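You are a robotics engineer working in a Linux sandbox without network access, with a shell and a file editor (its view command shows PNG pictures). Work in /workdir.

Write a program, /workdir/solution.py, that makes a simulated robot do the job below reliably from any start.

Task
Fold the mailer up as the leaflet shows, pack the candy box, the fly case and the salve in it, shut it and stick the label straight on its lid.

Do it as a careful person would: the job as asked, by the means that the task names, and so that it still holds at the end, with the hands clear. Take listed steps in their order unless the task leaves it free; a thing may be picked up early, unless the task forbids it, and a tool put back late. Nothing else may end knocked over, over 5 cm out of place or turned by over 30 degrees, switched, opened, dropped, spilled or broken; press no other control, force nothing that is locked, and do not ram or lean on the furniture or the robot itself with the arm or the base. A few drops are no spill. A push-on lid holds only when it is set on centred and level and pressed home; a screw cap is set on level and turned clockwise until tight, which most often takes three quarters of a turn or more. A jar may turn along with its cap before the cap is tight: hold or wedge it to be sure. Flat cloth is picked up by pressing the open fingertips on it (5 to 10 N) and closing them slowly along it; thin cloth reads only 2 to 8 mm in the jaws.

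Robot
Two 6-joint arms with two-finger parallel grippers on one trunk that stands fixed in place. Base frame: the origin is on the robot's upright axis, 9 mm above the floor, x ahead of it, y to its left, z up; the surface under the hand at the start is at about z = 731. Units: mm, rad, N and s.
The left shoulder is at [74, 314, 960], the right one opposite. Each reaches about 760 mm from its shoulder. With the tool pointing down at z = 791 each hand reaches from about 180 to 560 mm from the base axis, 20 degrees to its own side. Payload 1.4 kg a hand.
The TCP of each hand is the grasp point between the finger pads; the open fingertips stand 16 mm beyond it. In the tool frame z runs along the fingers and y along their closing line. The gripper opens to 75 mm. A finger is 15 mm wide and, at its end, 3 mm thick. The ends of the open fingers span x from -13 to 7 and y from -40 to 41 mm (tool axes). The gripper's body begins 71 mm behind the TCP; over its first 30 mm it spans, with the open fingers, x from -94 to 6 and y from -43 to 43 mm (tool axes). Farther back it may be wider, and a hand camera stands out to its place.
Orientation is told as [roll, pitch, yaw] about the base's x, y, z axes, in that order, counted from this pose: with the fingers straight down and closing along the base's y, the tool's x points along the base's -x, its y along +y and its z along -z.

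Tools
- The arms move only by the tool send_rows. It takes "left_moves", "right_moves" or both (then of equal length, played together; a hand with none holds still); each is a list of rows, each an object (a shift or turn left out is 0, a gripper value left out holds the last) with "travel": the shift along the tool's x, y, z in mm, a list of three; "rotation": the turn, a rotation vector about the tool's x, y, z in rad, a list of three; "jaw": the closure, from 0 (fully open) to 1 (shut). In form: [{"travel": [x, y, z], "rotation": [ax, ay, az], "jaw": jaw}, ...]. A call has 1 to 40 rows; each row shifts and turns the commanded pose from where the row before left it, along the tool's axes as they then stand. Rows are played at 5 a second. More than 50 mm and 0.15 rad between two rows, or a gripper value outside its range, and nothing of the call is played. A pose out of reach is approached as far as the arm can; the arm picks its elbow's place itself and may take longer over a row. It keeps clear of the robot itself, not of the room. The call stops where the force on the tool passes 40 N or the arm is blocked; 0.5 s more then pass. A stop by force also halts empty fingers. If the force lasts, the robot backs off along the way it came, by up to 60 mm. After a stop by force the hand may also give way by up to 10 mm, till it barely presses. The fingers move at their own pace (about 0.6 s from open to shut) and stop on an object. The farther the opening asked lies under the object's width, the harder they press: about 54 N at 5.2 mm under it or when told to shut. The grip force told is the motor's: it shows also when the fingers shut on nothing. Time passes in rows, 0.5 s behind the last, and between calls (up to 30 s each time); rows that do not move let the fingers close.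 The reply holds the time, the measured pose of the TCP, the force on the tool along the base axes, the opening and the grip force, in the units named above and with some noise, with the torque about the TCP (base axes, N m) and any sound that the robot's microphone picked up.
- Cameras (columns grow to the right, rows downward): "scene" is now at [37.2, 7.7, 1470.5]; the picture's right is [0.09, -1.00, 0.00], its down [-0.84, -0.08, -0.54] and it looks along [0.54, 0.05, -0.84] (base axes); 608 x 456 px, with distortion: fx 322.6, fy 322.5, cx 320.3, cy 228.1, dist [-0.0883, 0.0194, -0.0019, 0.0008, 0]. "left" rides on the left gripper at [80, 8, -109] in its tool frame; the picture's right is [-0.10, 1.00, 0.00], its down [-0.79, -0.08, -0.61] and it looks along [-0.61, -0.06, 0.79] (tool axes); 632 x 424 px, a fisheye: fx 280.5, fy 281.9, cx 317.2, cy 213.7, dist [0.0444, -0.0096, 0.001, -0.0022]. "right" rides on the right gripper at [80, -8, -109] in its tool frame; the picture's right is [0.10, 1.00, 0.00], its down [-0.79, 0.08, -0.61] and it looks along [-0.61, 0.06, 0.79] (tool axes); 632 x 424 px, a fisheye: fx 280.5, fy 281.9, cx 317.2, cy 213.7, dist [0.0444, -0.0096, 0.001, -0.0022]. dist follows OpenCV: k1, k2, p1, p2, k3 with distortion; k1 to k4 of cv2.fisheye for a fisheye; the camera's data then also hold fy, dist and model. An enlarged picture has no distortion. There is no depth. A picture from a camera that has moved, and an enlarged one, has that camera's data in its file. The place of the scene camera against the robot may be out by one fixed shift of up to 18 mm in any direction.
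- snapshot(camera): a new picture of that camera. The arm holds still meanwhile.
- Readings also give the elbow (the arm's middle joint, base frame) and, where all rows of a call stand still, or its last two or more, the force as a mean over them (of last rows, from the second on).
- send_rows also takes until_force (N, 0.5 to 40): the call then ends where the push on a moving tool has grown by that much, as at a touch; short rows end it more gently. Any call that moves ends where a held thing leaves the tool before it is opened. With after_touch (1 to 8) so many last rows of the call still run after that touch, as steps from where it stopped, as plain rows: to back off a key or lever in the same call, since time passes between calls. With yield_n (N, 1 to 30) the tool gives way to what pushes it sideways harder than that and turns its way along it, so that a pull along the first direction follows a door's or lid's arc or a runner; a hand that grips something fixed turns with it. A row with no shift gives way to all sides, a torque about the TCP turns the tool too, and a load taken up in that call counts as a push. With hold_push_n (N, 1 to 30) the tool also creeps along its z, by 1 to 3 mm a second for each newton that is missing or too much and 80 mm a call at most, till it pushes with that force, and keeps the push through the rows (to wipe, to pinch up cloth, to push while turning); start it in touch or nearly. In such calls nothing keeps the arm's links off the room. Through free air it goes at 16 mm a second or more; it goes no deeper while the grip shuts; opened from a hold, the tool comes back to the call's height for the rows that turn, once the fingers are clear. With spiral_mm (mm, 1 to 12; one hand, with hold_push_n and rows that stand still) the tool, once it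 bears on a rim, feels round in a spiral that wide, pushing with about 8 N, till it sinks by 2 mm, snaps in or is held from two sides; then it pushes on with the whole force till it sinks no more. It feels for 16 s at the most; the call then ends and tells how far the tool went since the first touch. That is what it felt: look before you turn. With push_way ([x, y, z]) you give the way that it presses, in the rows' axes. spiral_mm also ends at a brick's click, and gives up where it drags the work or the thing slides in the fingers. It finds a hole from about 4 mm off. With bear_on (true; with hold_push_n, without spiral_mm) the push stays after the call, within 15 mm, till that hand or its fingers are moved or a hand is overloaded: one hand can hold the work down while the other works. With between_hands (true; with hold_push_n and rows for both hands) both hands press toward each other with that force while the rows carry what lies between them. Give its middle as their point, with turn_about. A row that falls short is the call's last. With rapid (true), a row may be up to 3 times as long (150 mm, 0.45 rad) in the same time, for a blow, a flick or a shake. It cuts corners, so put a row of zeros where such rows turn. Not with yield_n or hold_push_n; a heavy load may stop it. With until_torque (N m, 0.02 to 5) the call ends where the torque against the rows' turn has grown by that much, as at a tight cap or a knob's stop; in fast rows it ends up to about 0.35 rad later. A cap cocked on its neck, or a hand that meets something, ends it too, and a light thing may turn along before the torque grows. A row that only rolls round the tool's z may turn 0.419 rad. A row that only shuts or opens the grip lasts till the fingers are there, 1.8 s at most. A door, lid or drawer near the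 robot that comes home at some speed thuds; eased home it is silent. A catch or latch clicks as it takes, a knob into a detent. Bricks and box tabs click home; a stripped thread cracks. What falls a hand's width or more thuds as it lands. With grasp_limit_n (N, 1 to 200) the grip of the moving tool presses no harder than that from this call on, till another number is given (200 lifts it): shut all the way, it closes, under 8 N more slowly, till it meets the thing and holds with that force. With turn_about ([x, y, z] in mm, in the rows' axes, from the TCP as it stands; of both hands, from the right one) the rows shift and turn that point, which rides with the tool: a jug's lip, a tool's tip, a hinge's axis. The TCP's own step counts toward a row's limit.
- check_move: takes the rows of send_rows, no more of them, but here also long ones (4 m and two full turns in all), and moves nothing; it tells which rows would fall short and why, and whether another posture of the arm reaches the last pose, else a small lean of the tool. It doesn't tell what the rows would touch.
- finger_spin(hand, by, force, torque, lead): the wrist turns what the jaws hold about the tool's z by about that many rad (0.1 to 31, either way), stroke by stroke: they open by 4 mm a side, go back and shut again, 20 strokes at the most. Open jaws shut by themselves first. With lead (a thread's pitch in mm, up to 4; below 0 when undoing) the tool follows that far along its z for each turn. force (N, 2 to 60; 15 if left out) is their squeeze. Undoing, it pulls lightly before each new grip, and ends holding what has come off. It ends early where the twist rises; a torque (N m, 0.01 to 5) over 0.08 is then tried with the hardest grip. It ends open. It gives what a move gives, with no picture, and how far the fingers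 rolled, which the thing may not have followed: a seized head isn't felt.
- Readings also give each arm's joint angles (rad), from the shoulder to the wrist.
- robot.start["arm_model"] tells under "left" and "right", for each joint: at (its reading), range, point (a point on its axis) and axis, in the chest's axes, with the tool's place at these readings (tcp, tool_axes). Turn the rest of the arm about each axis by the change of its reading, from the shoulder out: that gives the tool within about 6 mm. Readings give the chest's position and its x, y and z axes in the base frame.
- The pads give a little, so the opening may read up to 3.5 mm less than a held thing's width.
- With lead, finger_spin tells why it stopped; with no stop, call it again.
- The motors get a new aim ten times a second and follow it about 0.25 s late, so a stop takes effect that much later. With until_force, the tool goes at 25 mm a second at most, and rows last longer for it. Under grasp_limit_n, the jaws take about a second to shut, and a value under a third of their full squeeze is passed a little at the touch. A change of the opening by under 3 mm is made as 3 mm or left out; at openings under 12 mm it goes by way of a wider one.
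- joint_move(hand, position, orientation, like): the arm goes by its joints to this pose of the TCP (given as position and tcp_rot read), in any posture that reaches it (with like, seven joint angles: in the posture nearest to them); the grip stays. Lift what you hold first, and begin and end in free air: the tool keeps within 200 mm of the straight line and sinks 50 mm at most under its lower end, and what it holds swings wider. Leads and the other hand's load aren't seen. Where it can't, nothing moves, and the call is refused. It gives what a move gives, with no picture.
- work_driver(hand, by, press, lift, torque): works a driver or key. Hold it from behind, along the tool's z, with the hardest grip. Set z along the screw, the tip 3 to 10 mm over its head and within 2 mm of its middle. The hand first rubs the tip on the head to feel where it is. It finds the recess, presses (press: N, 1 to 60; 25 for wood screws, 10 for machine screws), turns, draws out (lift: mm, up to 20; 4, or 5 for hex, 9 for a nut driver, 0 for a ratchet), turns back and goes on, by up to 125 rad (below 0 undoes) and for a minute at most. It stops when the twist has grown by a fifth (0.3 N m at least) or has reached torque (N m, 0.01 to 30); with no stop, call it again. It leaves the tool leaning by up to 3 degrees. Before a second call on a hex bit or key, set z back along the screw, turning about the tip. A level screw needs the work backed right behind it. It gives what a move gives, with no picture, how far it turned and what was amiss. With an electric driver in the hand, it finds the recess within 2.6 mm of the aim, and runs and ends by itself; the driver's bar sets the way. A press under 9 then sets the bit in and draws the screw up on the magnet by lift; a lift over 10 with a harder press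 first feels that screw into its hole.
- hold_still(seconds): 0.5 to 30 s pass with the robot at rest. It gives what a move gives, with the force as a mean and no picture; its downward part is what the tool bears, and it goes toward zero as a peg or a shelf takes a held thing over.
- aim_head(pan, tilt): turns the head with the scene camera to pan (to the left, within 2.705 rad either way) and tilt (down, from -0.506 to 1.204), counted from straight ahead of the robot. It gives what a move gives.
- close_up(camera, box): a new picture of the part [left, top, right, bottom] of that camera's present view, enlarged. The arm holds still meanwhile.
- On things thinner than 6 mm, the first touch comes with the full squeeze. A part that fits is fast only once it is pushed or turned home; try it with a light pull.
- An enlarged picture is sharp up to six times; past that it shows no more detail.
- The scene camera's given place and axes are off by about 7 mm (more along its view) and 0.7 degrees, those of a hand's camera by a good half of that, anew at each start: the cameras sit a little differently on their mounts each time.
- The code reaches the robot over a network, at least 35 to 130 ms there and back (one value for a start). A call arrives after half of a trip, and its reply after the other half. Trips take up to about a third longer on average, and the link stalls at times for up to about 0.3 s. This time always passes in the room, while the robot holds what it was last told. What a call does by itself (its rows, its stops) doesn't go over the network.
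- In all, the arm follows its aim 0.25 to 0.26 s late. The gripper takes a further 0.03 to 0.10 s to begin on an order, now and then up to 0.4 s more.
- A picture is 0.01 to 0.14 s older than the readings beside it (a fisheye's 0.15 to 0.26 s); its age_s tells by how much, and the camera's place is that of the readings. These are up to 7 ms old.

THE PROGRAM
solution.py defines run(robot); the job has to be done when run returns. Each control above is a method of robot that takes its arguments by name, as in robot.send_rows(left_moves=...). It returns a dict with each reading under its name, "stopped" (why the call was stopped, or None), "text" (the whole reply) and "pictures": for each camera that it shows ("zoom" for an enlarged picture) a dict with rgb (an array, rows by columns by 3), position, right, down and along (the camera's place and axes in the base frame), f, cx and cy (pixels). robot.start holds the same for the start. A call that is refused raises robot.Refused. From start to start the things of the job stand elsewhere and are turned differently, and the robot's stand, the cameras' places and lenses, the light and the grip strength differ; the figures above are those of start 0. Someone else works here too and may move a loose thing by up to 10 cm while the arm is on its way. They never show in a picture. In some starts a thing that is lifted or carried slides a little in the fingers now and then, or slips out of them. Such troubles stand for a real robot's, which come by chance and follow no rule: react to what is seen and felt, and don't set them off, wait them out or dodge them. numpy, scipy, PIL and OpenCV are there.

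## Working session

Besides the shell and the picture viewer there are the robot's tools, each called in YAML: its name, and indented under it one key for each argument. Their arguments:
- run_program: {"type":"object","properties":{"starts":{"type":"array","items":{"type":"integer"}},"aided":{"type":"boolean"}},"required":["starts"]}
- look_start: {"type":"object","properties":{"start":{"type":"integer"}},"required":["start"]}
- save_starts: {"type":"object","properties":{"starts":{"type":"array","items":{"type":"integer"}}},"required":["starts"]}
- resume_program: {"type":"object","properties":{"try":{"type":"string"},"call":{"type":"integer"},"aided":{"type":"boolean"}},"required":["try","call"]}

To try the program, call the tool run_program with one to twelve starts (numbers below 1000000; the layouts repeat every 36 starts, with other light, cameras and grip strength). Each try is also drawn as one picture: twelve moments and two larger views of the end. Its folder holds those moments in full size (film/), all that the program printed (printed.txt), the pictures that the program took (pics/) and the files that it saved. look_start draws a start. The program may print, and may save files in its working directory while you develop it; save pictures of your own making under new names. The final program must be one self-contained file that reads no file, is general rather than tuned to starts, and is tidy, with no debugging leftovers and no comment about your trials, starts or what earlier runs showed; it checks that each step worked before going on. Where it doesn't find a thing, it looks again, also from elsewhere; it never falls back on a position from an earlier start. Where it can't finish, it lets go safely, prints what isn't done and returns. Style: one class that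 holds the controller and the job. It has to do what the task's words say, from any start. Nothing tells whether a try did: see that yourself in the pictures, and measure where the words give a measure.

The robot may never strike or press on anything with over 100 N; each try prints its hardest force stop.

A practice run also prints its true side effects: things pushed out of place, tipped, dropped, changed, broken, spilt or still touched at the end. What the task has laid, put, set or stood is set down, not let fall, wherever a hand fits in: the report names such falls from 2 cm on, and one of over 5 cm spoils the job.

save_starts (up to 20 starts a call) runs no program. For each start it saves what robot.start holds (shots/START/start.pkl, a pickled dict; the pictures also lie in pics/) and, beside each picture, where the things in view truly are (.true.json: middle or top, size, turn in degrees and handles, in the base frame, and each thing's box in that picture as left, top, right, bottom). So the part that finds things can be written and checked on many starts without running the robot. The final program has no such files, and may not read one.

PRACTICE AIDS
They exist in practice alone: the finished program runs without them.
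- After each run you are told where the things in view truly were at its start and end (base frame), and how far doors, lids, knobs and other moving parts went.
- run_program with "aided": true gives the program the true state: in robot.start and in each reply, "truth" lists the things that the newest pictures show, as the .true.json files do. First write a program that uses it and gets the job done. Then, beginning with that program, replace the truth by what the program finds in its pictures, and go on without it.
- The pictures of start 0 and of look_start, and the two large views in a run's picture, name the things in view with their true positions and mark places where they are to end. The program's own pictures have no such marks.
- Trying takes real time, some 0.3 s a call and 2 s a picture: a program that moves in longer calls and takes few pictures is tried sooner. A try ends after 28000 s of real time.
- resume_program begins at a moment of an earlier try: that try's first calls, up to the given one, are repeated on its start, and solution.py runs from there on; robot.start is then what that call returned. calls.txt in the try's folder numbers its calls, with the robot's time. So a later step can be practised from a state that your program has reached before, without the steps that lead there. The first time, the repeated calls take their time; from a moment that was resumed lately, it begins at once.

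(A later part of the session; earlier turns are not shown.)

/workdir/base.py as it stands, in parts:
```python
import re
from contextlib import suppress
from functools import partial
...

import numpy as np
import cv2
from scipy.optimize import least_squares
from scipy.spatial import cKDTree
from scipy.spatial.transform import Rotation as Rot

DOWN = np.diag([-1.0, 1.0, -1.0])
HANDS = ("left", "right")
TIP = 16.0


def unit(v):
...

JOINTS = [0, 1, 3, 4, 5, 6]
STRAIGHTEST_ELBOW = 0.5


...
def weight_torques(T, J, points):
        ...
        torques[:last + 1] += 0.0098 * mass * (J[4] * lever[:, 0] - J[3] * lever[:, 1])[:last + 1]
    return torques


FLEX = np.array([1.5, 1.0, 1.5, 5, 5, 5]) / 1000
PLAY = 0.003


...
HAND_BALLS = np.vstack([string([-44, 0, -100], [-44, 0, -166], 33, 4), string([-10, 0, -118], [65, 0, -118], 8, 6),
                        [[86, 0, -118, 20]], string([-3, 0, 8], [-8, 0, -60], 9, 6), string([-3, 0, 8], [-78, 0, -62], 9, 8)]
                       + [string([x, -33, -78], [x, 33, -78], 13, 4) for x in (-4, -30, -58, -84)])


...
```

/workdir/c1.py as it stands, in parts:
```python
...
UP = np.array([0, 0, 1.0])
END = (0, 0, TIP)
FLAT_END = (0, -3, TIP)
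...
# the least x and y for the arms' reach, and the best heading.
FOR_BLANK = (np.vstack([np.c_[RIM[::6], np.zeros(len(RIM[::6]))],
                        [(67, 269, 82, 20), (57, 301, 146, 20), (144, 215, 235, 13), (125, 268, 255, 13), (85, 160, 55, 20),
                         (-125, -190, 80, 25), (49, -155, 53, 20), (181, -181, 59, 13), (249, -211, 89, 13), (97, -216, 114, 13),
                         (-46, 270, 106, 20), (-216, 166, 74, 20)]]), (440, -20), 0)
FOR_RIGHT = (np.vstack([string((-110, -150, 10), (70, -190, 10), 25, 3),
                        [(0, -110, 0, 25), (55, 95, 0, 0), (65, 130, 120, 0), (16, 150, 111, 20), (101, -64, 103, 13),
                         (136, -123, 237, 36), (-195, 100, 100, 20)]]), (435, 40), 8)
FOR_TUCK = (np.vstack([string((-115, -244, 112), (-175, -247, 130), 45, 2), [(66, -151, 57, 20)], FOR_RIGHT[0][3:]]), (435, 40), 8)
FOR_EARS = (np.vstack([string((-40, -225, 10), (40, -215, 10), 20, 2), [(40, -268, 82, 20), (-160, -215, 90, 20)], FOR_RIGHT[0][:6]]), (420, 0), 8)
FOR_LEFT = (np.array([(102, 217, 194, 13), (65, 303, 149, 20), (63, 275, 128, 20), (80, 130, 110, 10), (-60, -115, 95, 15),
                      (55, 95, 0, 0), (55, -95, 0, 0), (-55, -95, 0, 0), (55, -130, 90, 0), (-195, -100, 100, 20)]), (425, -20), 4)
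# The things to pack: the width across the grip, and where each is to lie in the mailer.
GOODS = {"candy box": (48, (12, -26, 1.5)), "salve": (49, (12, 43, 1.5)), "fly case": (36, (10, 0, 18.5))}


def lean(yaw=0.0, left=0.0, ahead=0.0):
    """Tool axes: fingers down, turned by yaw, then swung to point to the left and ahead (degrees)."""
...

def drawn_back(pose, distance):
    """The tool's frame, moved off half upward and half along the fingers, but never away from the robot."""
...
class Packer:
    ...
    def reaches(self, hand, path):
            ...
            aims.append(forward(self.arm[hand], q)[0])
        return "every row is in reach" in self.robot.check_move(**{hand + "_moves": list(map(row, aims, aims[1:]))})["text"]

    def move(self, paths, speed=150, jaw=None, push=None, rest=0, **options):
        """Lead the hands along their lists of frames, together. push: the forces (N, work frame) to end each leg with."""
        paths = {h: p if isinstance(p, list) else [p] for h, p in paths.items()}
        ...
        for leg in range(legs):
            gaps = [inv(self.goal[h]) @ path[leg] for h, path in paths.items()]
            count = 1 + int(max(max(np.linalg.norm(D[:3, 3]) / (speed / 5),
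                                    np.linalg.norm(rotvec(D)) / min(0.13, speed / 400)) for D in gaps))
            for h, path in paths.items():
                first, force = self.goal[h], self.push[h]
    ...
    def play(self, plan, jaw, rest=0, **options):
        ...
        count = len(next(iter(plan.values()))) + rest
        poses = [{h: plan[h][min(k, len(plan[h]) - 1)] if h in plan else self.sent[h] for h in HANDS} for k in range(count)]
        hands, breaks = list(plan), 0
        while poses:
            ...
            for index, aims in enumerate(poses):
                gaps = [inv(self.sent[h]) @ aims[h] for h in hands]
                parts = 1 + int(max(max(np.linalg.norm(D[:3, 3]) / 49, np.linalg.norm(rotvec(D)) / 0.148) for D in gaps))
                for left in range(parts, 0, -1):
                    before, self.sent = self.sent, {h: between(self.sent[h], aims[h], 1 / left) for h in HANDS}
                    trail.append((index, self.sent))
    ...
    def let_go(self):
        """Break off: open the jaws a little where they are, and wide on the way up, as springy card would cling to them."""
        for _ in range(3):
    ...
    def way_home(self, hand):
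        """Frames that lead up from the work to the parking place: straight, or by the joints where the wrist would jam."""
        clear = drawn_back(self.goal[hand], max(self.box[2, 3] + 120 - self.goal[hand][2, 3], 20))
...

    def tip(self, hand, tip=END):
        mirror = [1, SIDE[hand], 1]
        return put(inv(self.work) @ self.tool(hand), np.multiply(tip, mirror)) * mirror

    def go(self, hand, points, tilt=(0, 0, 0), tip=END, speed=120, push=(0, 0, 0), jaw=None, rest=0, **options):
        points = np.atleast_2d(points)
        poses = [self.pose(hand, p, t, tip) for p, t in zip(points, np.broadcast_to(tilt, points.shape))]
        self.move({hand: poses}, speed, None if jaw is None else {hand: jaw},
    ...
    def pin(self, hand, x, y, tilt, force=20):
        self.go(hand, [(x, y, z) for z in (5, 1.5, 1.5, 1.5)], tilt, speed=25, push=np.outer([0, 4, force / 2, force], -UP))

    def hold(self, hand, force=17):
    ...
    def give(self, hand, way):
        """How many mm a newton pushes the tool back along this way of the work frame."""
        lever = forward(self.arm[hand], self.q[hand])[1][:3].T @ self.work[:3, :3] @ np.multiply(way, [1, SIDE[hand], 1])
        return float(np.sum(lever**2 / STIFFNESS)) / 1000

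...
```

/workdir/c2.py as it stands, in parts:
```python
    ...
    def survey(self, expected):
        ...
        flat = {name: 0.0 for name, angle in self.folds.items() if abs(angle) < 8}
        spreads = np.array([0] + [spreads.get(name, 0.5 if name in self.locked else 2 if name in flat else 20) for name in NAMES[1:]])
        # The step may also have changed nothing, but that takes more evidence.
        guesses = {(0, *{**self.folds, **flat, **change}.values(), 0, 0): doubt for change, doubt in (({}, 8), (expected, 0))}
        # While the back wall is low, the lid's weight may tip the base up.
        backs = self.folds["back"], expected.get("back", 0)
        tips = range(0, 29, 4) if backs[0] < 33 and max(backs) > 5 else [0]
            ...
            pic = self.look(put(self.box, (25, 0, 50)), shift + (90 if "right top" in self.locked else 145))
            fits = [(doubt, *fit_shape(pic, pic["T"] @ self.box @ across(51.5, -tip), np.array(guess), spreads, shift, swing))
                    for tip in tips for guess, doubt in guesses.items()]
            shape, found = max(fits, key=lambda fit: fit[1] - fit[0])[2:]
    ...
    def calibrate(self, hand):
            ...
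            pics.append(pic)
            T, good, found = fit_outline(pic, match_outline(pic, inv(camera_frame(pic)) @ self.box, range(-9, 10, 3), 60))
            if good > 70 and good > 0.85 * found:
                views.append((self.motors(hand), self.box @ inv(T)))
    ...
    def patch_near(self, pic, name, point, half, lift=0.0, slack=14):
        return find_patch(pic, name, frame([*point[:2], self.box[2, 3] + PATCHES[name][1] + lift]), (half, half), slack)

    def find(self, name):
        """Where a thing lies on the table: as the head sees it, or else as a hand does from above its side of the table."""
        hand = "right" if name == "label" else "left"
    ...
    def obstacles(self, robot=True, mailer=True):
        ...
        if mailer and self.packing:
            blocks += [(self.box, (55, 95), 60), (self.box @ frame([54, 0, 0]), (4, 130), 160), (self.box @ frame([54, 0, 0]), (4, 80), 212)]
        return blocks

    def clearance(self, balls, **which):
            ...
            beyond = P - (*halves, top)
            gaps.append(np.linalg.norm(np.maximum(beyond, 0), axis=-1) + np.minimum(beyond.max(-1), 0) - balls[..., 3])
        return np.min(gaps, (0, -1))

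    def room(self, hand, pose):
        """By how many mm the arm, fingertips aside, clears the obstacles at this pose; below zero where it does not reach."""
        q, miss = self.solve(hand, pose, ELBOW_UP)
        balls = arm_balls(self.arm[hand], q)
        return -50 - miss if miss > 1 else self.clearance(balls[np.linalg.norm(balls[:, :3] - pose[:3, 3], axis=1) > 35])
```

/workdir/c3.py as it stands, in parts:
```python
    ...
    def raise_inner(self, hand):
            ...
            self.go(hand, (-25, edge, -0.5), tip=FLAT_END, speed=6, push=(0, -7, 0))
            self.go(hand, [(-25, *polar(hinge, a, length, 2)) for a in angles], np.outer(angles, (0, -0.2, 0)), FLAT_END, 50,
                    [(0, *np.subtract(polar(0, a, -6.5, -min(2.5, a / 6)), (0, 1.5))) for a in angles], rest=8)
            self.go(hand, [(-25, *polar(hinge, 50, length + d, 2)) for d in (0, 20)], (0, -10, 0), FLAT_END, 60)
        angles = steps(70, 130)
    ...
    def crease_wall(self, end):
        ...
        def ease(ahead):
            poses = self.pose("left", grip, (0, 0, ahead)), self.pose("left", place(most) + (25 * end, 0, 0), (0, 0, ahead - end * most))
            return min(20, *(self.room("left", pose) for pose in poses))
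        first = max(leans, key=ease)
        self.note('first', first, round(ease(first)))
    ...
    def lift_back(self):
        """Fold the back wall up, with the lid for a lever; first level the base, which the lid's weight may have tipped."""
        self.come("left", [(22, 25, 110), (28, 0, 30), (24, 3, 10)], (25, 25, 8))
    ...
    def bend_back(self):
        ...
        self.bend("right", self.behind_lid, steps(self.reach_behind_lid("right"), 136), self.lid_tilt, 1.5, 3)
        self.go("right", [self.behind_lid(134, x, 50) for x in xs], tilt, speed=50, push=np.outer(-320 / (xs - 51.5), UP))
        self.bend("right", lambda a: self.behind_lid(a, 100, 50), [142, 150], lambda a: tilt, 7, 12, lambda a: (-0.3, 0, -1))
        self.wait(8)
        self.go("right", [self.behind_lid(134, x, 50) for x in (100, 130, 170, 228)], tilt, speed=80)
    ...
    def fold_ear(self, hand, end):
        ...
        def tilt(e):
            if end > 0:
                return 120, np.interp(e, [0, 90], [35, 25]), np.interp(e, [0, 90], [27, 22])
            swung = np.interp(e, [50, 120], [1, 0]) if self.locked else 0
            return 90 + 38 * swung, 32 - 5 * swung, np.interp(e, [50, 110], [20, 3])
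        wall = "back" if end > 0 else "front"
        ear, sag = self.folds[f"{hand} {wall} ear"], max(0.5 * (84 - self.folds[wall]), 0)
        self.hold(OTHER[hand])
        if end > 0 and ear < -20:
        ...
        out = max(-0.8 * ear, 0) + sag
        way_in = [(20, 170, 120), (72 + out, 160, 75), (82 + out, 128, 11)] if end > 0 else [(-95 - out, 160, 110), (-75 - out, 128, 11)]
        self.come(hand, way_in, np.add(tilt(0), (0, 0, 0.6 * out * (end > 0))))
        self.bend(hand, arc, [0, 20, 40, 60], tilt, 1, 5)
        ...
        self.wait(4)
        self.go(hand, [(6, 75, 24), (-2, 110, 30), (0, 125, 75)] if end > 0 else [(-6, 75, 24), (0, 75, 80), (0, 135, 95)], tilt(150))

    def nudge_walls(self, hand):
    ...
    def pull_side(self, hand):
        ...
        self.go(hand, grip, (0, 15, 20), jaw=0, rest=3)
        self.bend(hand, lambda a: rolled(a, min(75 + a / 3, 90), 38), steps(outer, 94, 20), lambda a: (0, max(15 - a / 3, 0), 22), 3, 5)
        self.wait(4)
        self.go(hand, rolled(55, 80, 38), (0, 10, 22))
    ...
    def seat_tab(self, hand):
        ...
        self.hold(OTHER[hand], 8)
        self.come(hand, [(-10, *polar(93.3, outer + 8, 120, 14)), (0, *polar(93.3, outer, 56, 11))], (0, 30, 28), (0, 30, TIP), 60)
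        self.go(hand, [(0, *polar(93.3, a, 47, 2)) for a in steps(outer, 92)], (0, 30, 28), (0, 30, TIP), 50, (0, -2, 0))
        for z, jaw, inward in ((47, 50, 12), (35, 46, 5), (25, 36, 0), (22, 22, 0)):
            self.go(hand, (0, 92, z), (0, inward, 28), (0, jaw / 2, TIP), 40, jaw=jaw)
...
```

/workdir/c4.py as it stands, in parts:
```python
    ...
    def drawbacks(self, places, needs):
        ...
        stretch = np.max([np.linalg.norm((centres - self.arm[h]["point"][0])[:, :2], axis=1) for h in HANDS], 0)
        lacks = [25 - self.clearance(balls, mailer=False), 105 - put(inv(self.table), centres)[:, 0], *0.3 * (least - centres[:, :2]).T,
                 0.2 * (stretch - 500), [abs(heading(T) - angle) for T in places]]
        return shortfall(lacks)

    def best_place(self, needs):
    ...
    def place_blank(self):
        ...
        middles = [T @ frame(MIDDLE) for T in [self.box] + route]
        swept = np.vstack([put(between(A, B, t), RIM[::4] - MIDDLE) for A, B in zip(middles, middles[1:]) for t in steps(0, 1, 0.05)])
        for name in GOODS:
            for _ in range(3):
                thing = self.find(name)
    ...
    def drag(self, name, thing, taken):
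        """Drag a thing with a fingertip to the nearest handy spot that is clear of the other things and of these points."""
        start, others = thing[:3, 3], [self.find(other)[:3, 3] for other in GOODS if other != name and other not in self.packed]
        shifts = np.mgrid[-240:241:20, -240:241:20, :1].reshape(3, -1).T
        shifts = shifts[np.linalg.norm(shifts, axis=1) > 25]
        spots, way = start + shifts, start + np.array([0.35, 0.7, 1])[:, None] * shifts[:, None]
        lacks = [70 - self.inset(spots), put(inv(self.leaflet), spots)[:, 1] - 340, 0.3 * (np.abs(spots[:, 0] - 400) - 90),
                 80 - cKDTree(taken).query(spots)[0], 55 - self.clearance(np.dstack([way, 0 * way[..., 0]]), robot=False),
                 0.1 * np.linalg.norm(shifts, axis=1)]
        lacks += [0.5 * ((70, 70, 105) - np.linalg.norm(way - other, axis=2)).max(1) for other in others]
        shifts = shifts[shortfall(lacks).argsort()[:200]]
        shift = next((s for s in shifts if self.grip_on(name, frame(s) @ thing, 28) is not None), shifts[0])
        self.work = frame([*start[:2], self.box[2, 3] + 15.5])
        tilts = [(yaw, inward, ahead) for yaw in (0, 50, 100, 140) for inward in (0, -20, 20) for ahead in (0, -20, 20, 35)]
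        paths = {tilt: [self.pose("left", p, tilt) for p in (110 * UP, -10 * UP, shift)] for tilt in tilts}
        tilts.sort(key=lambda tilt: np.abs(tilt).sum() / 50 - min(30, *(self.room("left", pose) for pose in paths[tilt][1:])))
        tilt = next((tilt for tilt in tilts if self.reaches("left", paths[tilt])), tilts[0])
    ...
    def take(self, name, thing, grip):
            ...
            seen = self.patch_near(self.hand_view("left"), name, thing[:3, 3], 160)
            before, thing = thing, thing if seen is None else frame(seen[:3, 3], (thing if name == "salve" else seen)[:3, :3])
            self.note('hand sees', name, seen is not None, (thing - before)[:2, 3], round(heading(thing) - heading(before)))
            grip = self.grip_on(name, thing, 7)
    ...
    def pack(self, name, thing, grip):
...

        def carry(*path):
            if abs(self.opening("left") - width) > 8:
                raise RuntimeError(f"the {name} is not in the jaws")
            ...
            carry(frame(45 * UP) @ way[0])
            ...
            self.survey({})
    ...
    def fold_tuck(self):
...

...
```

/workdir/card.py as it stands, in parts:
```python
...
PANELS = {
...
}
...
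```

```bash
cd /workdir && cat all.py; (time python3 all.py 0 26 > /tmp/all_before.txt) 2>&1 | grep real; cat /tmp/all_before.txt; python3 tr.py runs/095_start96/v_{2,3}*.png > /tmp/tr_before.txt 2>&1; wc -l /tmp/tr_before.txt
cat > /tmp/p.py <<'E'
import sys; sys.path.insert(0,'.')
from sub import *
sub('base.py','import re\n','''"""Fold the mailer up, pack the three things in it, shut it and label it.

The head's camera finds the flat blank, and each hand's camera calibrates its soft arm against it. Every fold is made
with one hand holding the card and the other bending it past its place, as it springs back. After each step the hands
move aside and a model of the hinged panels is fitted to a new picture; a step that has not worked is done again.

Lengths are in mm, forces in N, and folds and tilts in degrees. A frame is a 4 x 4 matrix.
"""
import re
''','''import numpy as np
import cv2
''','''import cv2
import numpy as np
''','''DOWN = np.diag([-1.0, 1.0, -1.0])
HANDS = ("left", "right")
TIP = 16.0
''','''# Frames and cameras

UP = np.array([0, 0, 1.0])
DOWN = np.diag([-1.0, 1.0, -1.0])  # The tool's axes with the fingers straight down.
''','''JOINTS = [0, 1, 3, 4, 5, 6]
STRAIGHTEST_ELBOW = 0.5
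''','''# The arms' model

HANDS = ("left", "right")
TIP = 16.0
JOINTS = [0, 1, 3, 4, 5, 6]
STRAIGHTEST_ELBOW = 0.5
# How far each joint yields beyond its motor: in rad for a N m, and in rad as its load changes sides.
FLEX = np.array([1.5, 1.0, 1.5, 5, 5, 5]) / 1000
PLAY = 0.003
''','''    return torques


FLEX = np.array([1.5, 1.0, 1.5, 5, 5, 5]) / 1000
PLAY = 0.003
''','''    return torques
''','''                        [[86, 0, -118, 20]], string([-3, 0, 8], [-8, 0, -60], 9, 6), string([-3, 0, 8], [-78, 0, -62], 9, 8)]
                       + [string([x, -33, -78], [x, 33, -78], 13, 4) for x in (-4, -30, -58, -84)])''',
'''                        [[86, 0, -118, 20]], string([-3, 0, 8], [-8, 0, -60], 9, 6),
                        string([-3, 0, 8], [-78, 0, -62], 9, 8),
                        *(string([x, -33, -78], [x, 33, -78], 13, 4) for x in (-4, -30, -58, -84))])''')
s=open('card.py').read()
open('card.py','w').write('''# The blank's model

'''+s[:s.index('PANELS = {')]+'''PANELS = {
    "base": (None, None, 0, both_halves([(-51.5, 93.3), (51.5, 93.3)])),
    "front": ("base", across, -51.5,
              both_halves([(-98.5, 0), (-100.5, 6.5), (-104.5, 10), (-109, 11.3), (-109, 90), (-51.5, 90)])),
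    "back": ("base", across, 51.5, both_halves([(51.5, 90), (109.6, 90)])),
    "lid": ("back", across, 109.6, both_halves([(109.6, 82.2), (209.1, 82.2)])),
    "tuck": ("lid", across, 209.1,
             both_halves([(209.1, 76.7), (241, 76.7), (248.5, 75.2), (255, 71), (259.3, 64.5), (260.8, 56.7)])),
}
SIDE_PANELS = {
    "front ear": ("front", 90, [(-107, 90), (-105.5, 113), (-91.5, 136.5), (-58.5, 136.5), (-55, 133), (-55, 90)]),
    "back ear": ("back", 90, [(55, 90), (55, 133), (58.5, 136.5), (91.5, 136.5), (105.5, 113), (107, 90)]),
    "wing": ("lid", 82.2,
             [(111.5, 82.2), (116, 94.5), (124, 106), (133, 115), (146, 125), (156, 130), (185.5, 130), (202, 82.2)]),
    "outer": ("base", 93.3, [(-52.5, 93.3), (-52.5, 151.3), (52.5, 151.3), (52.5, 93.3)]),
    "top": ("{} outer", 151.3, [(-48.5, 151.3), (-48.5, 158.2), (48.5, 158.2), (48.5, 151.3)]),
    "inner": ("{} top", 158.2, [(-48.5, 158.2), (-45, 213.5), (45, 213.5), (48.5, 158.2)]),
}
PANELS.update({f"{side} {name}": (parent.format(side), alongside, s * crease, [(x, s * y) for x, y in outline[::s]])
               for side, s in SIDE.items() for name, (parent, crease, outline) in SIDE_PANELS.items()})
OUTLINE = np.array(both_halves([
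    (-98.5, 0), (-100.5, 6.5), (-104.5, 10), (-109, 11.3), (-109, 90), (-107, 92), (-105.5, 113), (-91.5, 136.5),
    (-58.5, 136.5), (-55, 133), (-52.5, 135), (-52.5, 151.3), (-48.5, 152), (-45, 213.5), (45, 213.5), (48.5, 152),
    (52.5, 151.3), (52.5, 135), (55, 133), (58.5, 136.5), (91.5, 136.5), (105.5, 113), (107, 92), (111.5, 82.2),
    (116, 94.5), (124, 106), (133, 115), (146, 125), (156, 130), (185.5, 130), (202, 82.2), (209.1, 82.2),
    (209.5, 76.7), (241, 76.7), (248.5, 75.2), (255, 71), (259.3, 64.5), (260.8, 56.7)]))
''')
sub('base.py','HANDS = ("left", "right")\n','''HANDS = ("left", "right")
SIDE = {"left": 1, "right": -1}
OTHER = {"left": "right", "right": "left"}
''')
s=open('vis.py').read()
open('vis.py','w').write('# Seeing the flat blank\n\n'+s[s.index('def along_edges'):].replace('[0, 0, 1]','UP'))
sub('track.py','NAMES = list(PANELS)','# Seeing the folded mailer\n\nNAMES = list(PANELS)',
'''TWISTS = [(p[1](p[2], 90) - p[1](p[2], -90)) / 2 if p[0] else (about([0, 0, 0], [0, 0, 1], 90) - about([0, 0, 0], [0, 0, 1], -90)) / 2
          for p in PANELS.values()]
''','''# How each panel's frame changes with its angle; the base turns on the table.
TWISTS = [(frame(axes=turn(UP, 90)) - frame(axes=turn(UP, -90))) / 2]
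TWISTS += [(fold(crease, 90) - fold(crease, -90)) / 2 for parent, fold, crease, _ in PANELS.values() if parent]
''','''CHART, RIM, RIM_NORMAL, RIM_PANEL, RIM_BEYOND = chart_blank()
CARRIES = np.eye(len(NAMES), dtype=bool)
for k, parent in reversed(list(enumerate(PARENTS))[1:]):
    CARRIES[parent] |= CARRIES[k]
''','''def hangs_on(panel, other):
    return panel == other or panel > 0 and hangs_on(PARENTS[panel], other)


CHART, RIM, RIM_NORMAL, RIM_PANEL, RIM_BEYOND = chart_blank()
CARRIES = np.array([[hangs_on(panel, other) for panel in range(len(NAMES))] for other in range(len(NAMES))])
''','''    seen = np.linalg.norm(out, axis=2) * np.where(beyond < 0, 1, np.where(faces[:, beyond] != faces[:, panel], 0.5, 0.3 * bent))
''','''    creases = np.where(faces[:, beyond] != faces[:, panel], 0.5, 0.3 * bent)
    seen = np.linalg.norm(out, axis=2) * np.where(beyond < 0, 1, creases)
''','np.cross([0, 0, 1], RIM','np.cross(UP, RIM',
'''            fits = look_up(soft, p[0, shown] + np.tensordot(moves, (p[1:] - p[0])[:, shown], 1), n[0, shown]) @ seen[0, shown]
''','''            moved = p[0, shown] + np.tensordot(moves, (p[1:] - p[0])[:, shown], 1)
            fits = look_up(soft, moved, n[0, shown]) @ seen[0, shown]
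''','''        return (look_up(soft, p, n) * seen).sum(1) + np.tensordot(silhouettes(pic, T, shapes, green.shape), green) / 30
''','''        return (look_up(soft, p, n) * seen).sum(1) + np.tensordot(silhouettes(pic, T, shapes, green.shape), green) / 30
''')
sub('things.py','# For each thing:','# Seeing the other things\n\n# For each thing:',
'''                hits.append([*centre, (angle + 90 * (sides[0] > sides[1])) % 180 - 90, (sum(sides) + 2 * (cell - BLOOM)) / sum(size)])
''','''                scale = (sum(sides) + 2 * (cell - BLOOM)) / sum(size)
                hits.append([*centre, (angle + 90 * (sides[0] > sides[1])) % 180 - 90, scale])
''')
s=open('things.py').read(); open('things.py','w').write(s.replace('[0, 0, 1]','UP'))
sub('track.py','''    green = cv2.resize(np.clip(greenness(pic) / 0.04, -1, 1), None, fx=0.5 / scale, fy=0.5 / scale, interpolation=cv2.INTER_AREA)
''','''    green = cv2.resize(np.clip(greenness(pic) / 0.04, -1, 1), None, fx=0.5 / scale, fy=0.5 / scale,
                       interpolation=cv2.INTER_AREA)
''','''    soft = np.array([cv2.blur(cv2.dilate(m, np.ones((width, width))) - 0.2 - 0.5 * bare, (width, width)) for m in sharp])
''','''    soft = np.array([cv2.blur(cv2.dilate(edges, np.ones((width, width))) - 0.2 - 0.5 * bare, (width, width))
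                     for edges in sharp])
''')
s=open('c1.py').read()
open('c1.py','w').write('''# The job

# For each joint: how far friction leaves it behind (rad), and its motor's stiffness (N m for a rad).
FRICTION_LAG = np.array([4.5, 13, 9, 10, 8, 8]) / 1000
STIFFNESS = np.array([80, 80, 80, 10, 10, 10.0])
ELBOW_UP = np.array([0, 0.8, 1.4, 0.9, 1.5, 0])
# How large an arm's errors may be: those of its base, the joints' zeros, their sag, their play and the camera's mount.
ERROR_SPREAD = np.array([[20, 20, 20, .02, .02, .03], [.01, .02, .02, .04, .04, .08], [0, .001, .002, .006, .006, 0],
                         [0, 0, 0, .004, .004, .002], [4, 4, 4, .01, .01, .01]])
PARK = {h: frame([240, SIDE[h] * 400, 1000], DOWN) for h in HANDS}
# Points at the fingers' ends, in the tool's frame.
'''+s[s.index('END = (0, 0, TIP)'):s.index('FOR_BLANK =')]+'''FOR_BLANK = (np.vstack([np.c_[RIM[::6], np.zeros(len(RIM[::6]))],
                        [(67, 269, 82, 20), (57, 301, 146, 20), (144, 215, 235, 13), (125, 268, 255, 13),
                         (85, 160, 55, 20), (-125, -190, 80, 25), (49, -155, 53, 20), (181, -181, 59, 13),
                         (249, -211, 89, 13), (97, -216, 114, 13), (-46, 270, 106, 20), (-216, 166, 74, 20)]]),
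             (440, -20), 0)
FOR_RIGHT = (np.vstack([string((-110, -150, 10), (70, -190, 10), 25, 3),
                        [(0, -110, 0, 25), (55, 95, 0, 0), (65, 130, 120, 0), (16, 150, 111, 20), (101, -64, 103, 13),
                         (136, -123, 237, 36), (-195, 100, 100, 20)]]), (435, 40), 8)
FOR_TUCK = (np.vstack([[(-115, -244, 112, 45), (-175, -247, 130, 45), (66, -151, 57, 20)], FOR_RIGHT[0][3:]]),
            (435, 40), 8)
FOR_EARS = (np.vstack([[(-40, -225, 10, 20), (40, -215, 10, 20), (40, -268, 82, 20), (-160, -215, 90, 20)],
                       FOR_RIGHT[0][:6]]), (420, 0), 8)
FOR_LEFT = (np.array([(102, 217, 194, 13), (65, 303, 149, 20), (63, 275, 128, 20), (80, 130, 110, 10),
                      (-60, -115, 95, 15), (55, 95, 0, 0), (55, -95, 0, 0), (-55, -95, 0, 0), (55, -130, 90, 0),
                      (-195, -100, 100, 20)]), (425, -20), 4)
'''+s[s.index('# The things to pack'):])
sub('c1.py','''        return "every row is in reach" in self.robot.check_move(**{hand + "_moves": list(map(row, aims, aims[1:]))})["text"]
''','''        reply = self.robot.check_move(**{hand + "_moves": list(map(row, aims, aims[1:]))})
        return "every row is in reach" in reply["text"]
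''','''"""Lead the hands along their lists of frames, together. push: the forces (N, work frame) to end each leg with."""''',
'''"""Lead the hands along their lists of frames, together. push: the forces (work frame) to end each leg with."""''',
'''        poses = [{h: plan[h][min(k, len(plan[h]) - 1)] if h in plan else self.sent[h] for h in HANDS} for k in range(count)]
''','''        poses = [{**self.sent, **{h: way[min(k, len(way) - 1)] for h, way in plan.items()}} for k in range(count)]
''','''                gaps = [inv(self.sent[h]) @ aims[h] for h in hands]
                parts = 1 + int(max(max(np.linalg.norm(D[:3, 3]) / 49, np.linalg.norm(rotvec(D)) / 0.148) for D in gaps))
                for left in range(parts, 0, -1):
''','''                for left in range(max(rows_needed(self.sent[h], aims[h], 49, 0.148) for h in hands), 0, -1):
''','''            gaps = [inv(self.goal[h]) @ path[leg] for h, path in paths.items()]
            count = 1 + int(max(max(np.linalg.norm(D[:3, 3]) / (speed / 5),
                                    np.linalg.norm(rotvec(D)) / min(0.13, speed / 400)) for D in gaps))
''','''            count = max(rows_needed(self.goal[h], paths[h][leg], speed / 5, min(0.13, speed / 400)) for h in paths)
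''','''def drawn_back(''','''def rows_needed(start, end, travel, rotation):
    step = inv(start) @ end
    return 1 + int(max(np.linalg.norm(step[:3, 3]) / travel, np.linalg.norm(rotvec(step)) / rotation))


def drawn_back(''','''"""Break off: open the jaws a little where they are, and wide on the way up, as springy card would cling to them."""''',
'''"""Break off: open the jaws a little, and wide on the way up, as springy card would cling to them."""''',
'''"""Frames that lead up from the work to the parking place: straight, or by the joints where the wrist would jam."""''',
'''"""Frames from the work up to the parking place: straight, or by the joints where the wrist would jam."""''',
'''        self.go(hand, [(x, y, z) for z in (5, 1.5, 1.5, 1.5)], tilt, speed=25, push=np.outer([0, 4, force / 2, force], -UP))
''','''        pushes = np.outer([0, 4, force / 2, force], -UP)
        self.go(hand, [(x, y, z) for z in (5, 1.5, 1.5, 1.5)], tilt, speed=25, push=pushes)
''','''        lever = forward(self.arm[hand], self.q[hand])[1][:3].T @ self.work[:3, :3] @ np.multiply(way, [1, SIDE[hand], 1])
''','''        way = self.work[:3, :3] @ np.multiply(way, [1, SIDE[hand], 1])
        lever = forward(self.arm[hand], self.q[hand])[1][:3].T @ way
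''','''    def tip(self, hand, tip=END):
''','''    def tip(self, hand, tip=END):
        """Where a point of the tool really is, in the terms of pose."""
''','''jaw=None, rest=0, **options):
        points = np.atleast_2d''','''jaw=None, rest=0, **options):
        """Lead one hand through these points, in the terms of pose."""
        points = np.atleast_2d''')
sub('c2.py','''        spreads = np.array([0] + [spreads.get(name, 0.5 if name in self.locked else 2 if name in flat else 20) for name in NAMES[1:]])
''','''        spreads = {"base": 0, **dict.fromkeys(flat, 2), **dict.fromkeys(self.locked, 0.5), **spreads}
        spreads = np.array([spreads.get(name, 20.0) for name in NAMES])
''','''        guesses = {(0, *{**self.folds, **flat, **change}.values(), 0, 0): doubt for change, doubt in (({}, 8), (expected, 0))}
''','''        guesses = {(0, *{**self.folds, **flat, **change}.values(), 0, 0): doubt
                   for change, doubt in (({}, 8), (expected, 0))}
''','''            fits = [(doubt, *fit_shape(pic, pic["T"] @ self.box @ across(51.5, -tip), np.array(guess), spreads, shift, swing))
''','''            T = pic["T"] @ self.box
            fits = [(doubt, *fit_shape(pic, T @ across(51.5, -tip), np.array(guess), spreads, shift, swing))
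''','''            T, good, found = fit_outline(pic, match_outline(pic, inv(camera_frame(pic)) @ self.box, range(-9, 10, 3), 60))
''','''            rough = match_outline(pic, inv(camera_frame(pic)) @ self.box, range(-9, 10, 3), 60)
            T, good, found = fit_outline(pic, rough)
''','''        return find_patch(pic, name, frame([*point[:2], self.box[2, 3] + PATCHES[name][1] + lift]), (half, half), slack)
''','''        plane = frame([*point[:2], self.box[2, 3] + PATCHES[name][1] + lift])
        return find_patch(pic, name, plane, (half, half), slack)
''','''            blocks += [(self.box, (55, 95), 60), (self.box @ frame([54, 0, 0]), (4, 130), 160), (self.box @ frame([54, 0, 0]), (4, 80), 212)]
''','''            lid = self.box @ frame([54, 0, 0])
            blocks += [(self.box, (55, 95), 60), (lid, (4, 130), 160), (lid, (4, 80), 212)]
''','''            gaps.append(np.linalg.norm(np.maximum(beyond, 0), axis=-1) + np.minimum(beyond.max(-1), 0) - balls[..., 3])
''','''            gaps.append(np.linalg.norm(np.maximum(beyond, 0), axis=-1) + np.minimum(beyond.max(-1), 0) - balls[..., 3])
''','''"""By how many mm the arm, fingertips aside, clears the obstacles at this pose; below zero where it does not reach."""''',
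'''"""How far the arm, fingertips aside, clears the obstacles at this pose; below zero where it falls short."""''',
'''        return -50 - miss if miss > 1 else self.clearance(balls[np.linalg.norm(balls[:, :3] - pose[:3, 3], axis=1) > 35])
''','''        balls = balls[np.linalg.norm(balls[:, :3] - pose[:3, 3], axis=1) > 35]
        return -50 - miss if miss > 1 else self.clearance(balls)
''')
E
python3 /tmp/p.py; for f in base card vis track things c1 c2 c3 c4; do awk -v f=$f 'length>120 && !/self.note/ {print f":"FNR":"$0}' $f.py; done | cut -c1-70
```

```text
exec(open('off.py').read())
for s in map(int,sys.argv[1:]):
    j=Dry(lay=s); j.box=LAY[s]['box']; print(s,end=' ')
    try:
        j.place_blank(); j.where(FOR_BLANK); j.fold_up(); j.pack_all(); j.shut()
    except RuntimeError as e: print(e,end=' ')
    print('',*[n for n in j.log if 'drag' in n],j.__dict__.get('lab'),j.report(5,5,5),'%.0fs'%sum(c['rows']/5 for c in j.log.values()))
real	0m12.859s
0 (436,40,-0|2)(444,72,14|9)(436,40,8|1)(436,40,8|1)(436,40,8|1)(436,40,8|1)f [601. 231.] [-100   20](436,40,8|1)(436,40,8|4)(436,40,8|1)(436,72,8|6)12 /tmp/tr_before.txt
c2:136:        """Where a thing lies on the table: as the head sees it
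c3:44:            self.go(hand, [(-25, *polar(hinge, a, length, 2)) fo
c3:67:            poses = self.pose("left", grip, (0, 0, ahead)), self
c3:117:        """Fold the back wall up, with the lid for a lever; fir
c3:130:        self.go("right", [self.behind_lid(134, x, 50) for x in 
c3:131:        self.bend("right", lambda a: self.behind_lid(a, 100, 50
c3:159:        way_in = [(20, 170, 120), (72 + out, 160, 75), (82 + ou
c3:164:        self.go(hand, [(6, 75, 24), (-2, 110, 30), (0, 125, 75)
c3:184:        self.bend(hand, lambda a: rolled(a, min(75 + a / 3, 90)
c3:220:        self.come(hand, [(-10, *polar(93.3, outer + 8, 120, 14)
c3:221:        self.go(hand, [(0, *polar(93.3, a, 47, 2)) for a in ste
c4:10:        lacks = [25 - self.clearance(balls, mailer=False), 105 -
c4:72:        swept = np.vstack([put(between(A, B, t), RIM[::4] - MIDD
c4:100:        """Drag a thing with a fingertip to the nearest handy s
c4:101:        start, others = thing[:3, 3], [self.find(other)[:3, 3] 
c4:105:        lacks = [70 - self.inset(spots), put(inv(self.leaflet),
c4:106:                 80 - cKDTree(taken).query(spots)[0], 55 - self
c4:112:        tilts = [(yaw, inward, ahead) for yaw in (0, 50, 100, 1
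c4:114:        tilts.sort(key=lambda tilt: np.abs(tilt).sum() / 50 - m
c4:138:            before, thing = thing, thing if seen is None else f
c4:166:                      key=lambda stop: min(25, *(self.room("lef
c4:233:            return self.box @ folded @ inv(self.box) @ self.pos
c4:247:            self.move({"right": [grip(lid, tuck)] + [grip(0, t)
c4:249:            self.move({"right": [grip(a, 102 - a) for a in (10,
c4:263:            pose = self.pose("left", near + up * UP, (90 + np.d
c4:281:        self.move({"left": self.pose("left", (-20, -10, 78), (1
c4:296:        """To the head, a lid that stands ajar on its flap look
c4:332:        """The side and swing of a pinch that the wrist can mak
c4:371:            return grip(target, length * (1 - np.cos(np.radians
```

```bash
cd /workdir && cat > /tmp/p.py <<'E'
import sys; sys.path.insert(0,'.')
from sub import *
sub('off.py','    def settle(s,*a): pass\n','    def settle(s,*a): pass\n    def check_lid(s): pass\n',"open(f+'.py')","open(os.environ.get('SRC','')+f+'.py')")
sub('c2.py','"""Where a thing lies on the table: as the head sees it, or else as a hand does from above its side of the table."""',
'"""Where a thing lies: as the head sees it, or else as a hand does from several places above the table."""')
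sub('c3.py','''            self.go(hand, [(-25, *polar(hinge, a, length, 2)) for a in angles], np.outer(angles, (0, -0.2, 0)), FLAT_END, 50,
                    [(0, *np.subtract(polar(0, a, -6.5, -min(2.5, a / 6)), (0, 1.5))) for a in angles], rest=8)
''','''            path = [(-25, *polar(hinge, a, length, 2)) for a in angles]
            push = [(0, *np.subtract(polar(0, a, -6.5, -min(2.5, a / 6)), (0, 1.5))) for a in angles]
            self.go(hand, path, np.outer(angles, (0, -0.2, 0)), FLAT_END, 50, push, rest=8)
''','''            poses = self.pose("left", grip, (0, 0, ahead)), self.pose("left", place(most) + (25 * end, 0, 0), (0, 0, ahead - end * most))
            return min(20, *(self.room("left", pose) for pose in poses))
''','''            tipped = self.pose("left", place(most) + (25 * end, 0, 0), (0, 0, ahead - end * most))
            return min(20, self.room("left", self.pose("left", grip, (0, 0, ahead))), self.room("left", tipped))
''','"""Fold the back wall up, with the lid for a lever; first level the base, which the lid\'s weight may have tipped."""',
'"""Level the base, which the lid\'s weight may have tipped, and fold the back wall up by the lid."""',
'''        self.go("right", [self.behind_lid(134, x, 50) for x in xs], tilt, speed=50, push=np.outer(-320 / (xs - 51.5), UP))
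        self.bend("right", lambda a: self.behind_lid(a, 100, 50), [142, 150], lambda a: tilt, 7, 12, lambda a: (-0.3, 0, -1))
''','''        self.go("right", [self.behind_lid(134, x, 50) for x in xs], tilt, END, 50, np.outer(-320 / (xs - 51.5), UP))
        on_wall = partial(self.behind_lid, x=100, y=50)
        self.bend("right", on_wall, [142, 150], lambda a: tilt, 7, 12, lambda a: (-0.3, 0, -1))
''','''        way_in = [(20, 170, 120), (72 + out, 160, 75), (82 + out, 128, 11)] if end > 0 else [(-95 - out, 160, 110), (-75 - out, 128, 11)]
''','''        if end > 0:
            way_in = [(20, 170, 120), (72 + out, 160, 75), (82 + out, 128, 11)]
            way_out = [(6, 75, 24), (-2, 110, 30), (0, 125, 75)]
        else:
            way_in = [(-95 - out, 160, 110), (-75 - out, 128, 11)]
            way_out = [(-6, 75, 24), (0, 75, 80), (0, 135, 95)]
''','''        self.go(hand, [(6, 75, 24), (-2, 110, 30), (0, 125, 75)] if end > 0 else [(-6, 75, 24), (0, 75, 80), (0, 135, 95)], tilt(150))
''','''        self.go(hand, way_out, tilt(150))
''','''steps(outer, 94, 20), lambda a: (0, max(15 - a / 3, 0), 22), 3, 5)''','''steps(outer, 94, 20),
                  lambda a: (0, max(15 - a / 3, 0), 22), 3, 5)''',
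'''        self.come(hand, [(-10, *polar(93.3, outer + 8, 120, 14)), (0, *polar(93.3, outer, 56, 11))], (0, 30, 28), (0, 30, TIP), 60)
        self.go(hand, [(0, *polar(93.3, a, 47, 2)) for a in steps(outer, 92)], (0, 30, 28), (0, 30, TIP), 50, (0, -2, 0))
''','''        way_in = [(-10, *polar(93.3, outer + 8, 120, 14)), (0, *polar(93.3, outer, 56, 11))]
        way_up = [(0, *polar(93.3, a, 47, 2)) for a in steps(outer, 92)]
        self.come(hand, way_in, (0, 30, 28), (0, 30, TIP), 60)
        self.go(hand, way_up, (0, 30, 28), (0, 30, TIP), 50, (0, -2, 0))
''')
sub('c4.py','''        lacks = [25 - self.clearance(balls, mailer=False), 105 - put(inv(self.table), centres)[:, 0], *0.3 * (least - centres[:, :2]).T,
                 0.2 * (stretch - 500), [abs(heading(T) - angle) for T in places]]
        return shortfall(lacks)
''','''        return shortfall([25 - self.clearance(balls, mailer=False), 105 - put(inv(self.table), centres)[:, 0],
                          *0.3 * (least - centres[:, :2]).T, 0.2 * (stretch - 500),
                          [abs(heading(T) - angle) for T in places]])
''','''        swept = np.vstack([put(between(A, B, t), RIM[::4] - MIDDLE) for A, B in zip(middles, middles[1:]) for t in steps(0, 1, 0.05)])
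''','''        swept = np.vstack([put(between(A, B, t), RIM[::4] - MIDDLE)
                           for A, B in zip(middles, middles[1:]) for t in steps(0, 1, 0.05)])
''','"""Drag a thing with a fingertip to the nearest handy spot that is clear of the other things and of these points."""',
'"""Drag a thing with a fingertip to the nearest handy spot, clear of the others and of the taken points."""',
'''        start, others = thing[:3, 3], [self.find(other)[:3, 3] for other in GOODS if other != name and other not in self.packed]
''','''        start = thing[:3, 3]
        others = [self.find(other)[:3, 3] for other in GOODS if other != name and other not in self.packed]
''','''        lacks = [70 - self.inset(spots), put(inv(self.leaflet), spots)[:, 1] - 340, 0.3 * (np.abs(spots[:, 0] - 400) - 90),
                 80 - cKDTree(taken).query(spots)[0], 55 - self.clearance(np.dstack([way, 0 * way[..., 0]]), robot=False),
                 0.1 * np.linalg.norm(shifts, axis=1)]
''','''        lacks = [70 - self.inset(spots), put(inv(self.leaflet), spots)[:, 1] - 340,
                 0.3 * (np.abs(spots[:, 0] - 400) - 90), 80 - cKDTree(taken).query(spots)[0],
                 55 - self.clearance(np.dstack([way, 0 * way[..., 0]]), robot=False),
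                 0.1 * np.linalg.norm(shifts, axis=1)]
''','''[(yaw, inward, ahead) for yaw in (0, 50, 100, 140) for inward in (0, -20, 20) for ahead in (0, -20, 20, 35)]''',
'''list(product((0, 50, 100, 140), (0, -20, 20), (0, -20, 20, 35)))''',
'''min(30, *(self.room("left", pose) for pose in paths[tilt][1:])))''','''min(30, *(self.room("left", T) for T in paths[tilt][1:])))''',
'''            before, thing = thing, thing if seen is None else frame(seen[:3, 3], (thing if name == "salve" else seen)[:3, :3])
''','''            before = thing
            if seen is not None:
                thing = frame(seen[:3, 3], (thing if name == "salve" else seen)[:3, :3])
''','''            carry(max((over(-35, out, 45) for out in (230, 270, 310, 350)),
                      key=lambda stop: min(25, *(self.room("left", between(way[1], stop, t)) for t in steps(0, 1, 0.3)))))
''','''            carry(max((over(-35, out, 45) for out in (230, 270, 310, 350)), key=ease))
''','''        def carry(*path):
''','''        def ease(stop):
            return min(25, *(self.room("left", between(way[-1], stop, t)) for t in steps(0, 1, 0.3)))

        def carry(*path):
''','''            return self.box @ folded @ inv(self.box) @ self.pose("right", (53, 54 + out, 202), (90, 87 - 0.2 * out, 0), CORNER)
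''','''            upright = self.pose("right", (53, 54 + out, 202), (90, 87 - 0.2 * out, 0), CORNER)
            return self.box @ folded @ inv(self.box) @ upright
''','''            self.move({"right": [grip(lid, tuck)] + [grip(0, t) for t in steps(tuck, 114)]}, 80, push={"right": -6 * UP}, rest=12)
            self.withdraw("left")
            self.move({"right": [grip(a, 102 - a) for a in (10, 22, 34)]}, 80, push={"right": np.outer([-4.5, -3.5, -2.8], UP)})
''','''            path = [grip(lid, tuck)] + [grip(0, t) for t in steps(tuck, 114)]
            self.move({"right": path}, 80, push={"right": -6 * UP}, rest=12)
            self.withdraw("left")
            path = [grip(a, 102 - a) for a in (10, 22, 34)]
            self.move({"right": path}, 80, push={"right": np.outer([-4.5, -3.5, -2.8], UP)})
''','''            pose = self.pose("left", near + up * UP, (90 + np.degrees(np.arctan2(rise, ahead)), 45, 0), (7, -jaw / 2, TIP))
            self.move({"left": pose}, speed, {"left": jaw}, {"left": push, "right": (-backing, 0, 0)})
            return near[0] - self.tip("left", (7, -jaw / 2, TIP))[0]
''','''            near_tip = 7, -jaw / 2, TIP
            pose = self.pose("left", near + up * UP, (90 + np.degrees(np.arctan2(rise, ahead)), 45, 0), near_tip)
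            self.move({"left": pose}, speed, {"left": jaw}, {"left": push, "right": (-backing, 0, 0)})
            return near[0] - self.tip("left", near_tip)[0]
''','''        self.move({"left": self.pose("left", (-20, -10, 78), (105, 45, 0), FAR_TIP), "right": self.pose("right", (75, 16, 72), back)},
                  60, {"left": 44}, {"left": -4 * UP})
''','''        self.move({"left": self.pose("left", (-20, -10, 78), (105, 45, 0), FAR_TIP),
                   "right": self.pose("right", (75, 16, 72), back)}, 60, {"left": 44}, {"left": -4 * UP})
''','"""To the head, a lid that stands ajar on its flap looks much like a shut one; so look across it from the side."""',
'"""To the head, a lid that stands ajar looks much like a shut one; so look across it from the side."""',
'"""The side and swing of a pinch that the wrist can make at both ends, and by how much the mailer has to be turned for it."""',
'"""The side and swing of a pinch that the wrist can make at both ends, and the mailer\'s turn that it needs."""',
'''            return grip(target, length * (1 - np.cos(np.radians(slope))) - 4, length * np.sin(np.radians(slope)) + more, ahead)
''','''            c, s = np.cos(np.radians(slope)), np.sin(np.radians(slope))
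            return grip(target, length * (1 - c) - 4, length * s + more, ahead)
''','''        except (RuntimeError, self.robot.Refused) as trouble:''','''        except Exception as trouble:''')
E
python3 /tmp/p.py; for f in base card vis track things c1 c2 c3 c4; do awk -v f=$f 'length>120 && !/self.note/ {print f":"FNR":"$0}' $f.py; done; (SRC=old/v98/ python3 all.py 0 26 5 > /tmp/all_before.txt &  python3 all.py 0 26 5 > /tmp/all_after.txt; wait); diff /tmp/all_before.txt /tmp/all_after.txt; cat /tmp/all_after.txt;  python3 tr.py runs/095_start96/v_{2,3}*.png 2>&1 | diff - /tmp/tr_before.txt; python3 mk.py
```

```text
0 (436,40,-0|2)(444,72,14|9)(436,40,8|1)(436,40,8|1)(436,40,8|1)(436,40,8|1)f [601. 231.] [-100   20](436,40,8|1)(436,40,8|4)(436,40,8|1)(436,72,8|6) dragf None  1026s
26 (380,112,-6|30)(380,216,2|26)(428,136,14|16)(428,136,14|16)c [338. 628.] [  20 -200](428,136,14|16)(428,136,14|16)s [197. 473.] [100 -80](428,136,14|16)(428,136,14|16)f [291. 487.] [ 60 -80](428,136,14|16)(412,80,4|5)(428,136,14|16)(412,128,2|15) dragc drags dragf None fold_tuck:m6 shut_lid:m9,o-1 1079s
5 s [400. 273.] [-20  40](444,24,-0|1)(412,88,8|5)(412,88,8|8)(412,88,8|8)(412,88,8|8)(412,88,8|8)(428,-16,4|0)(436,40,8|1)(436,40,8|1) drags None  1071s
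```

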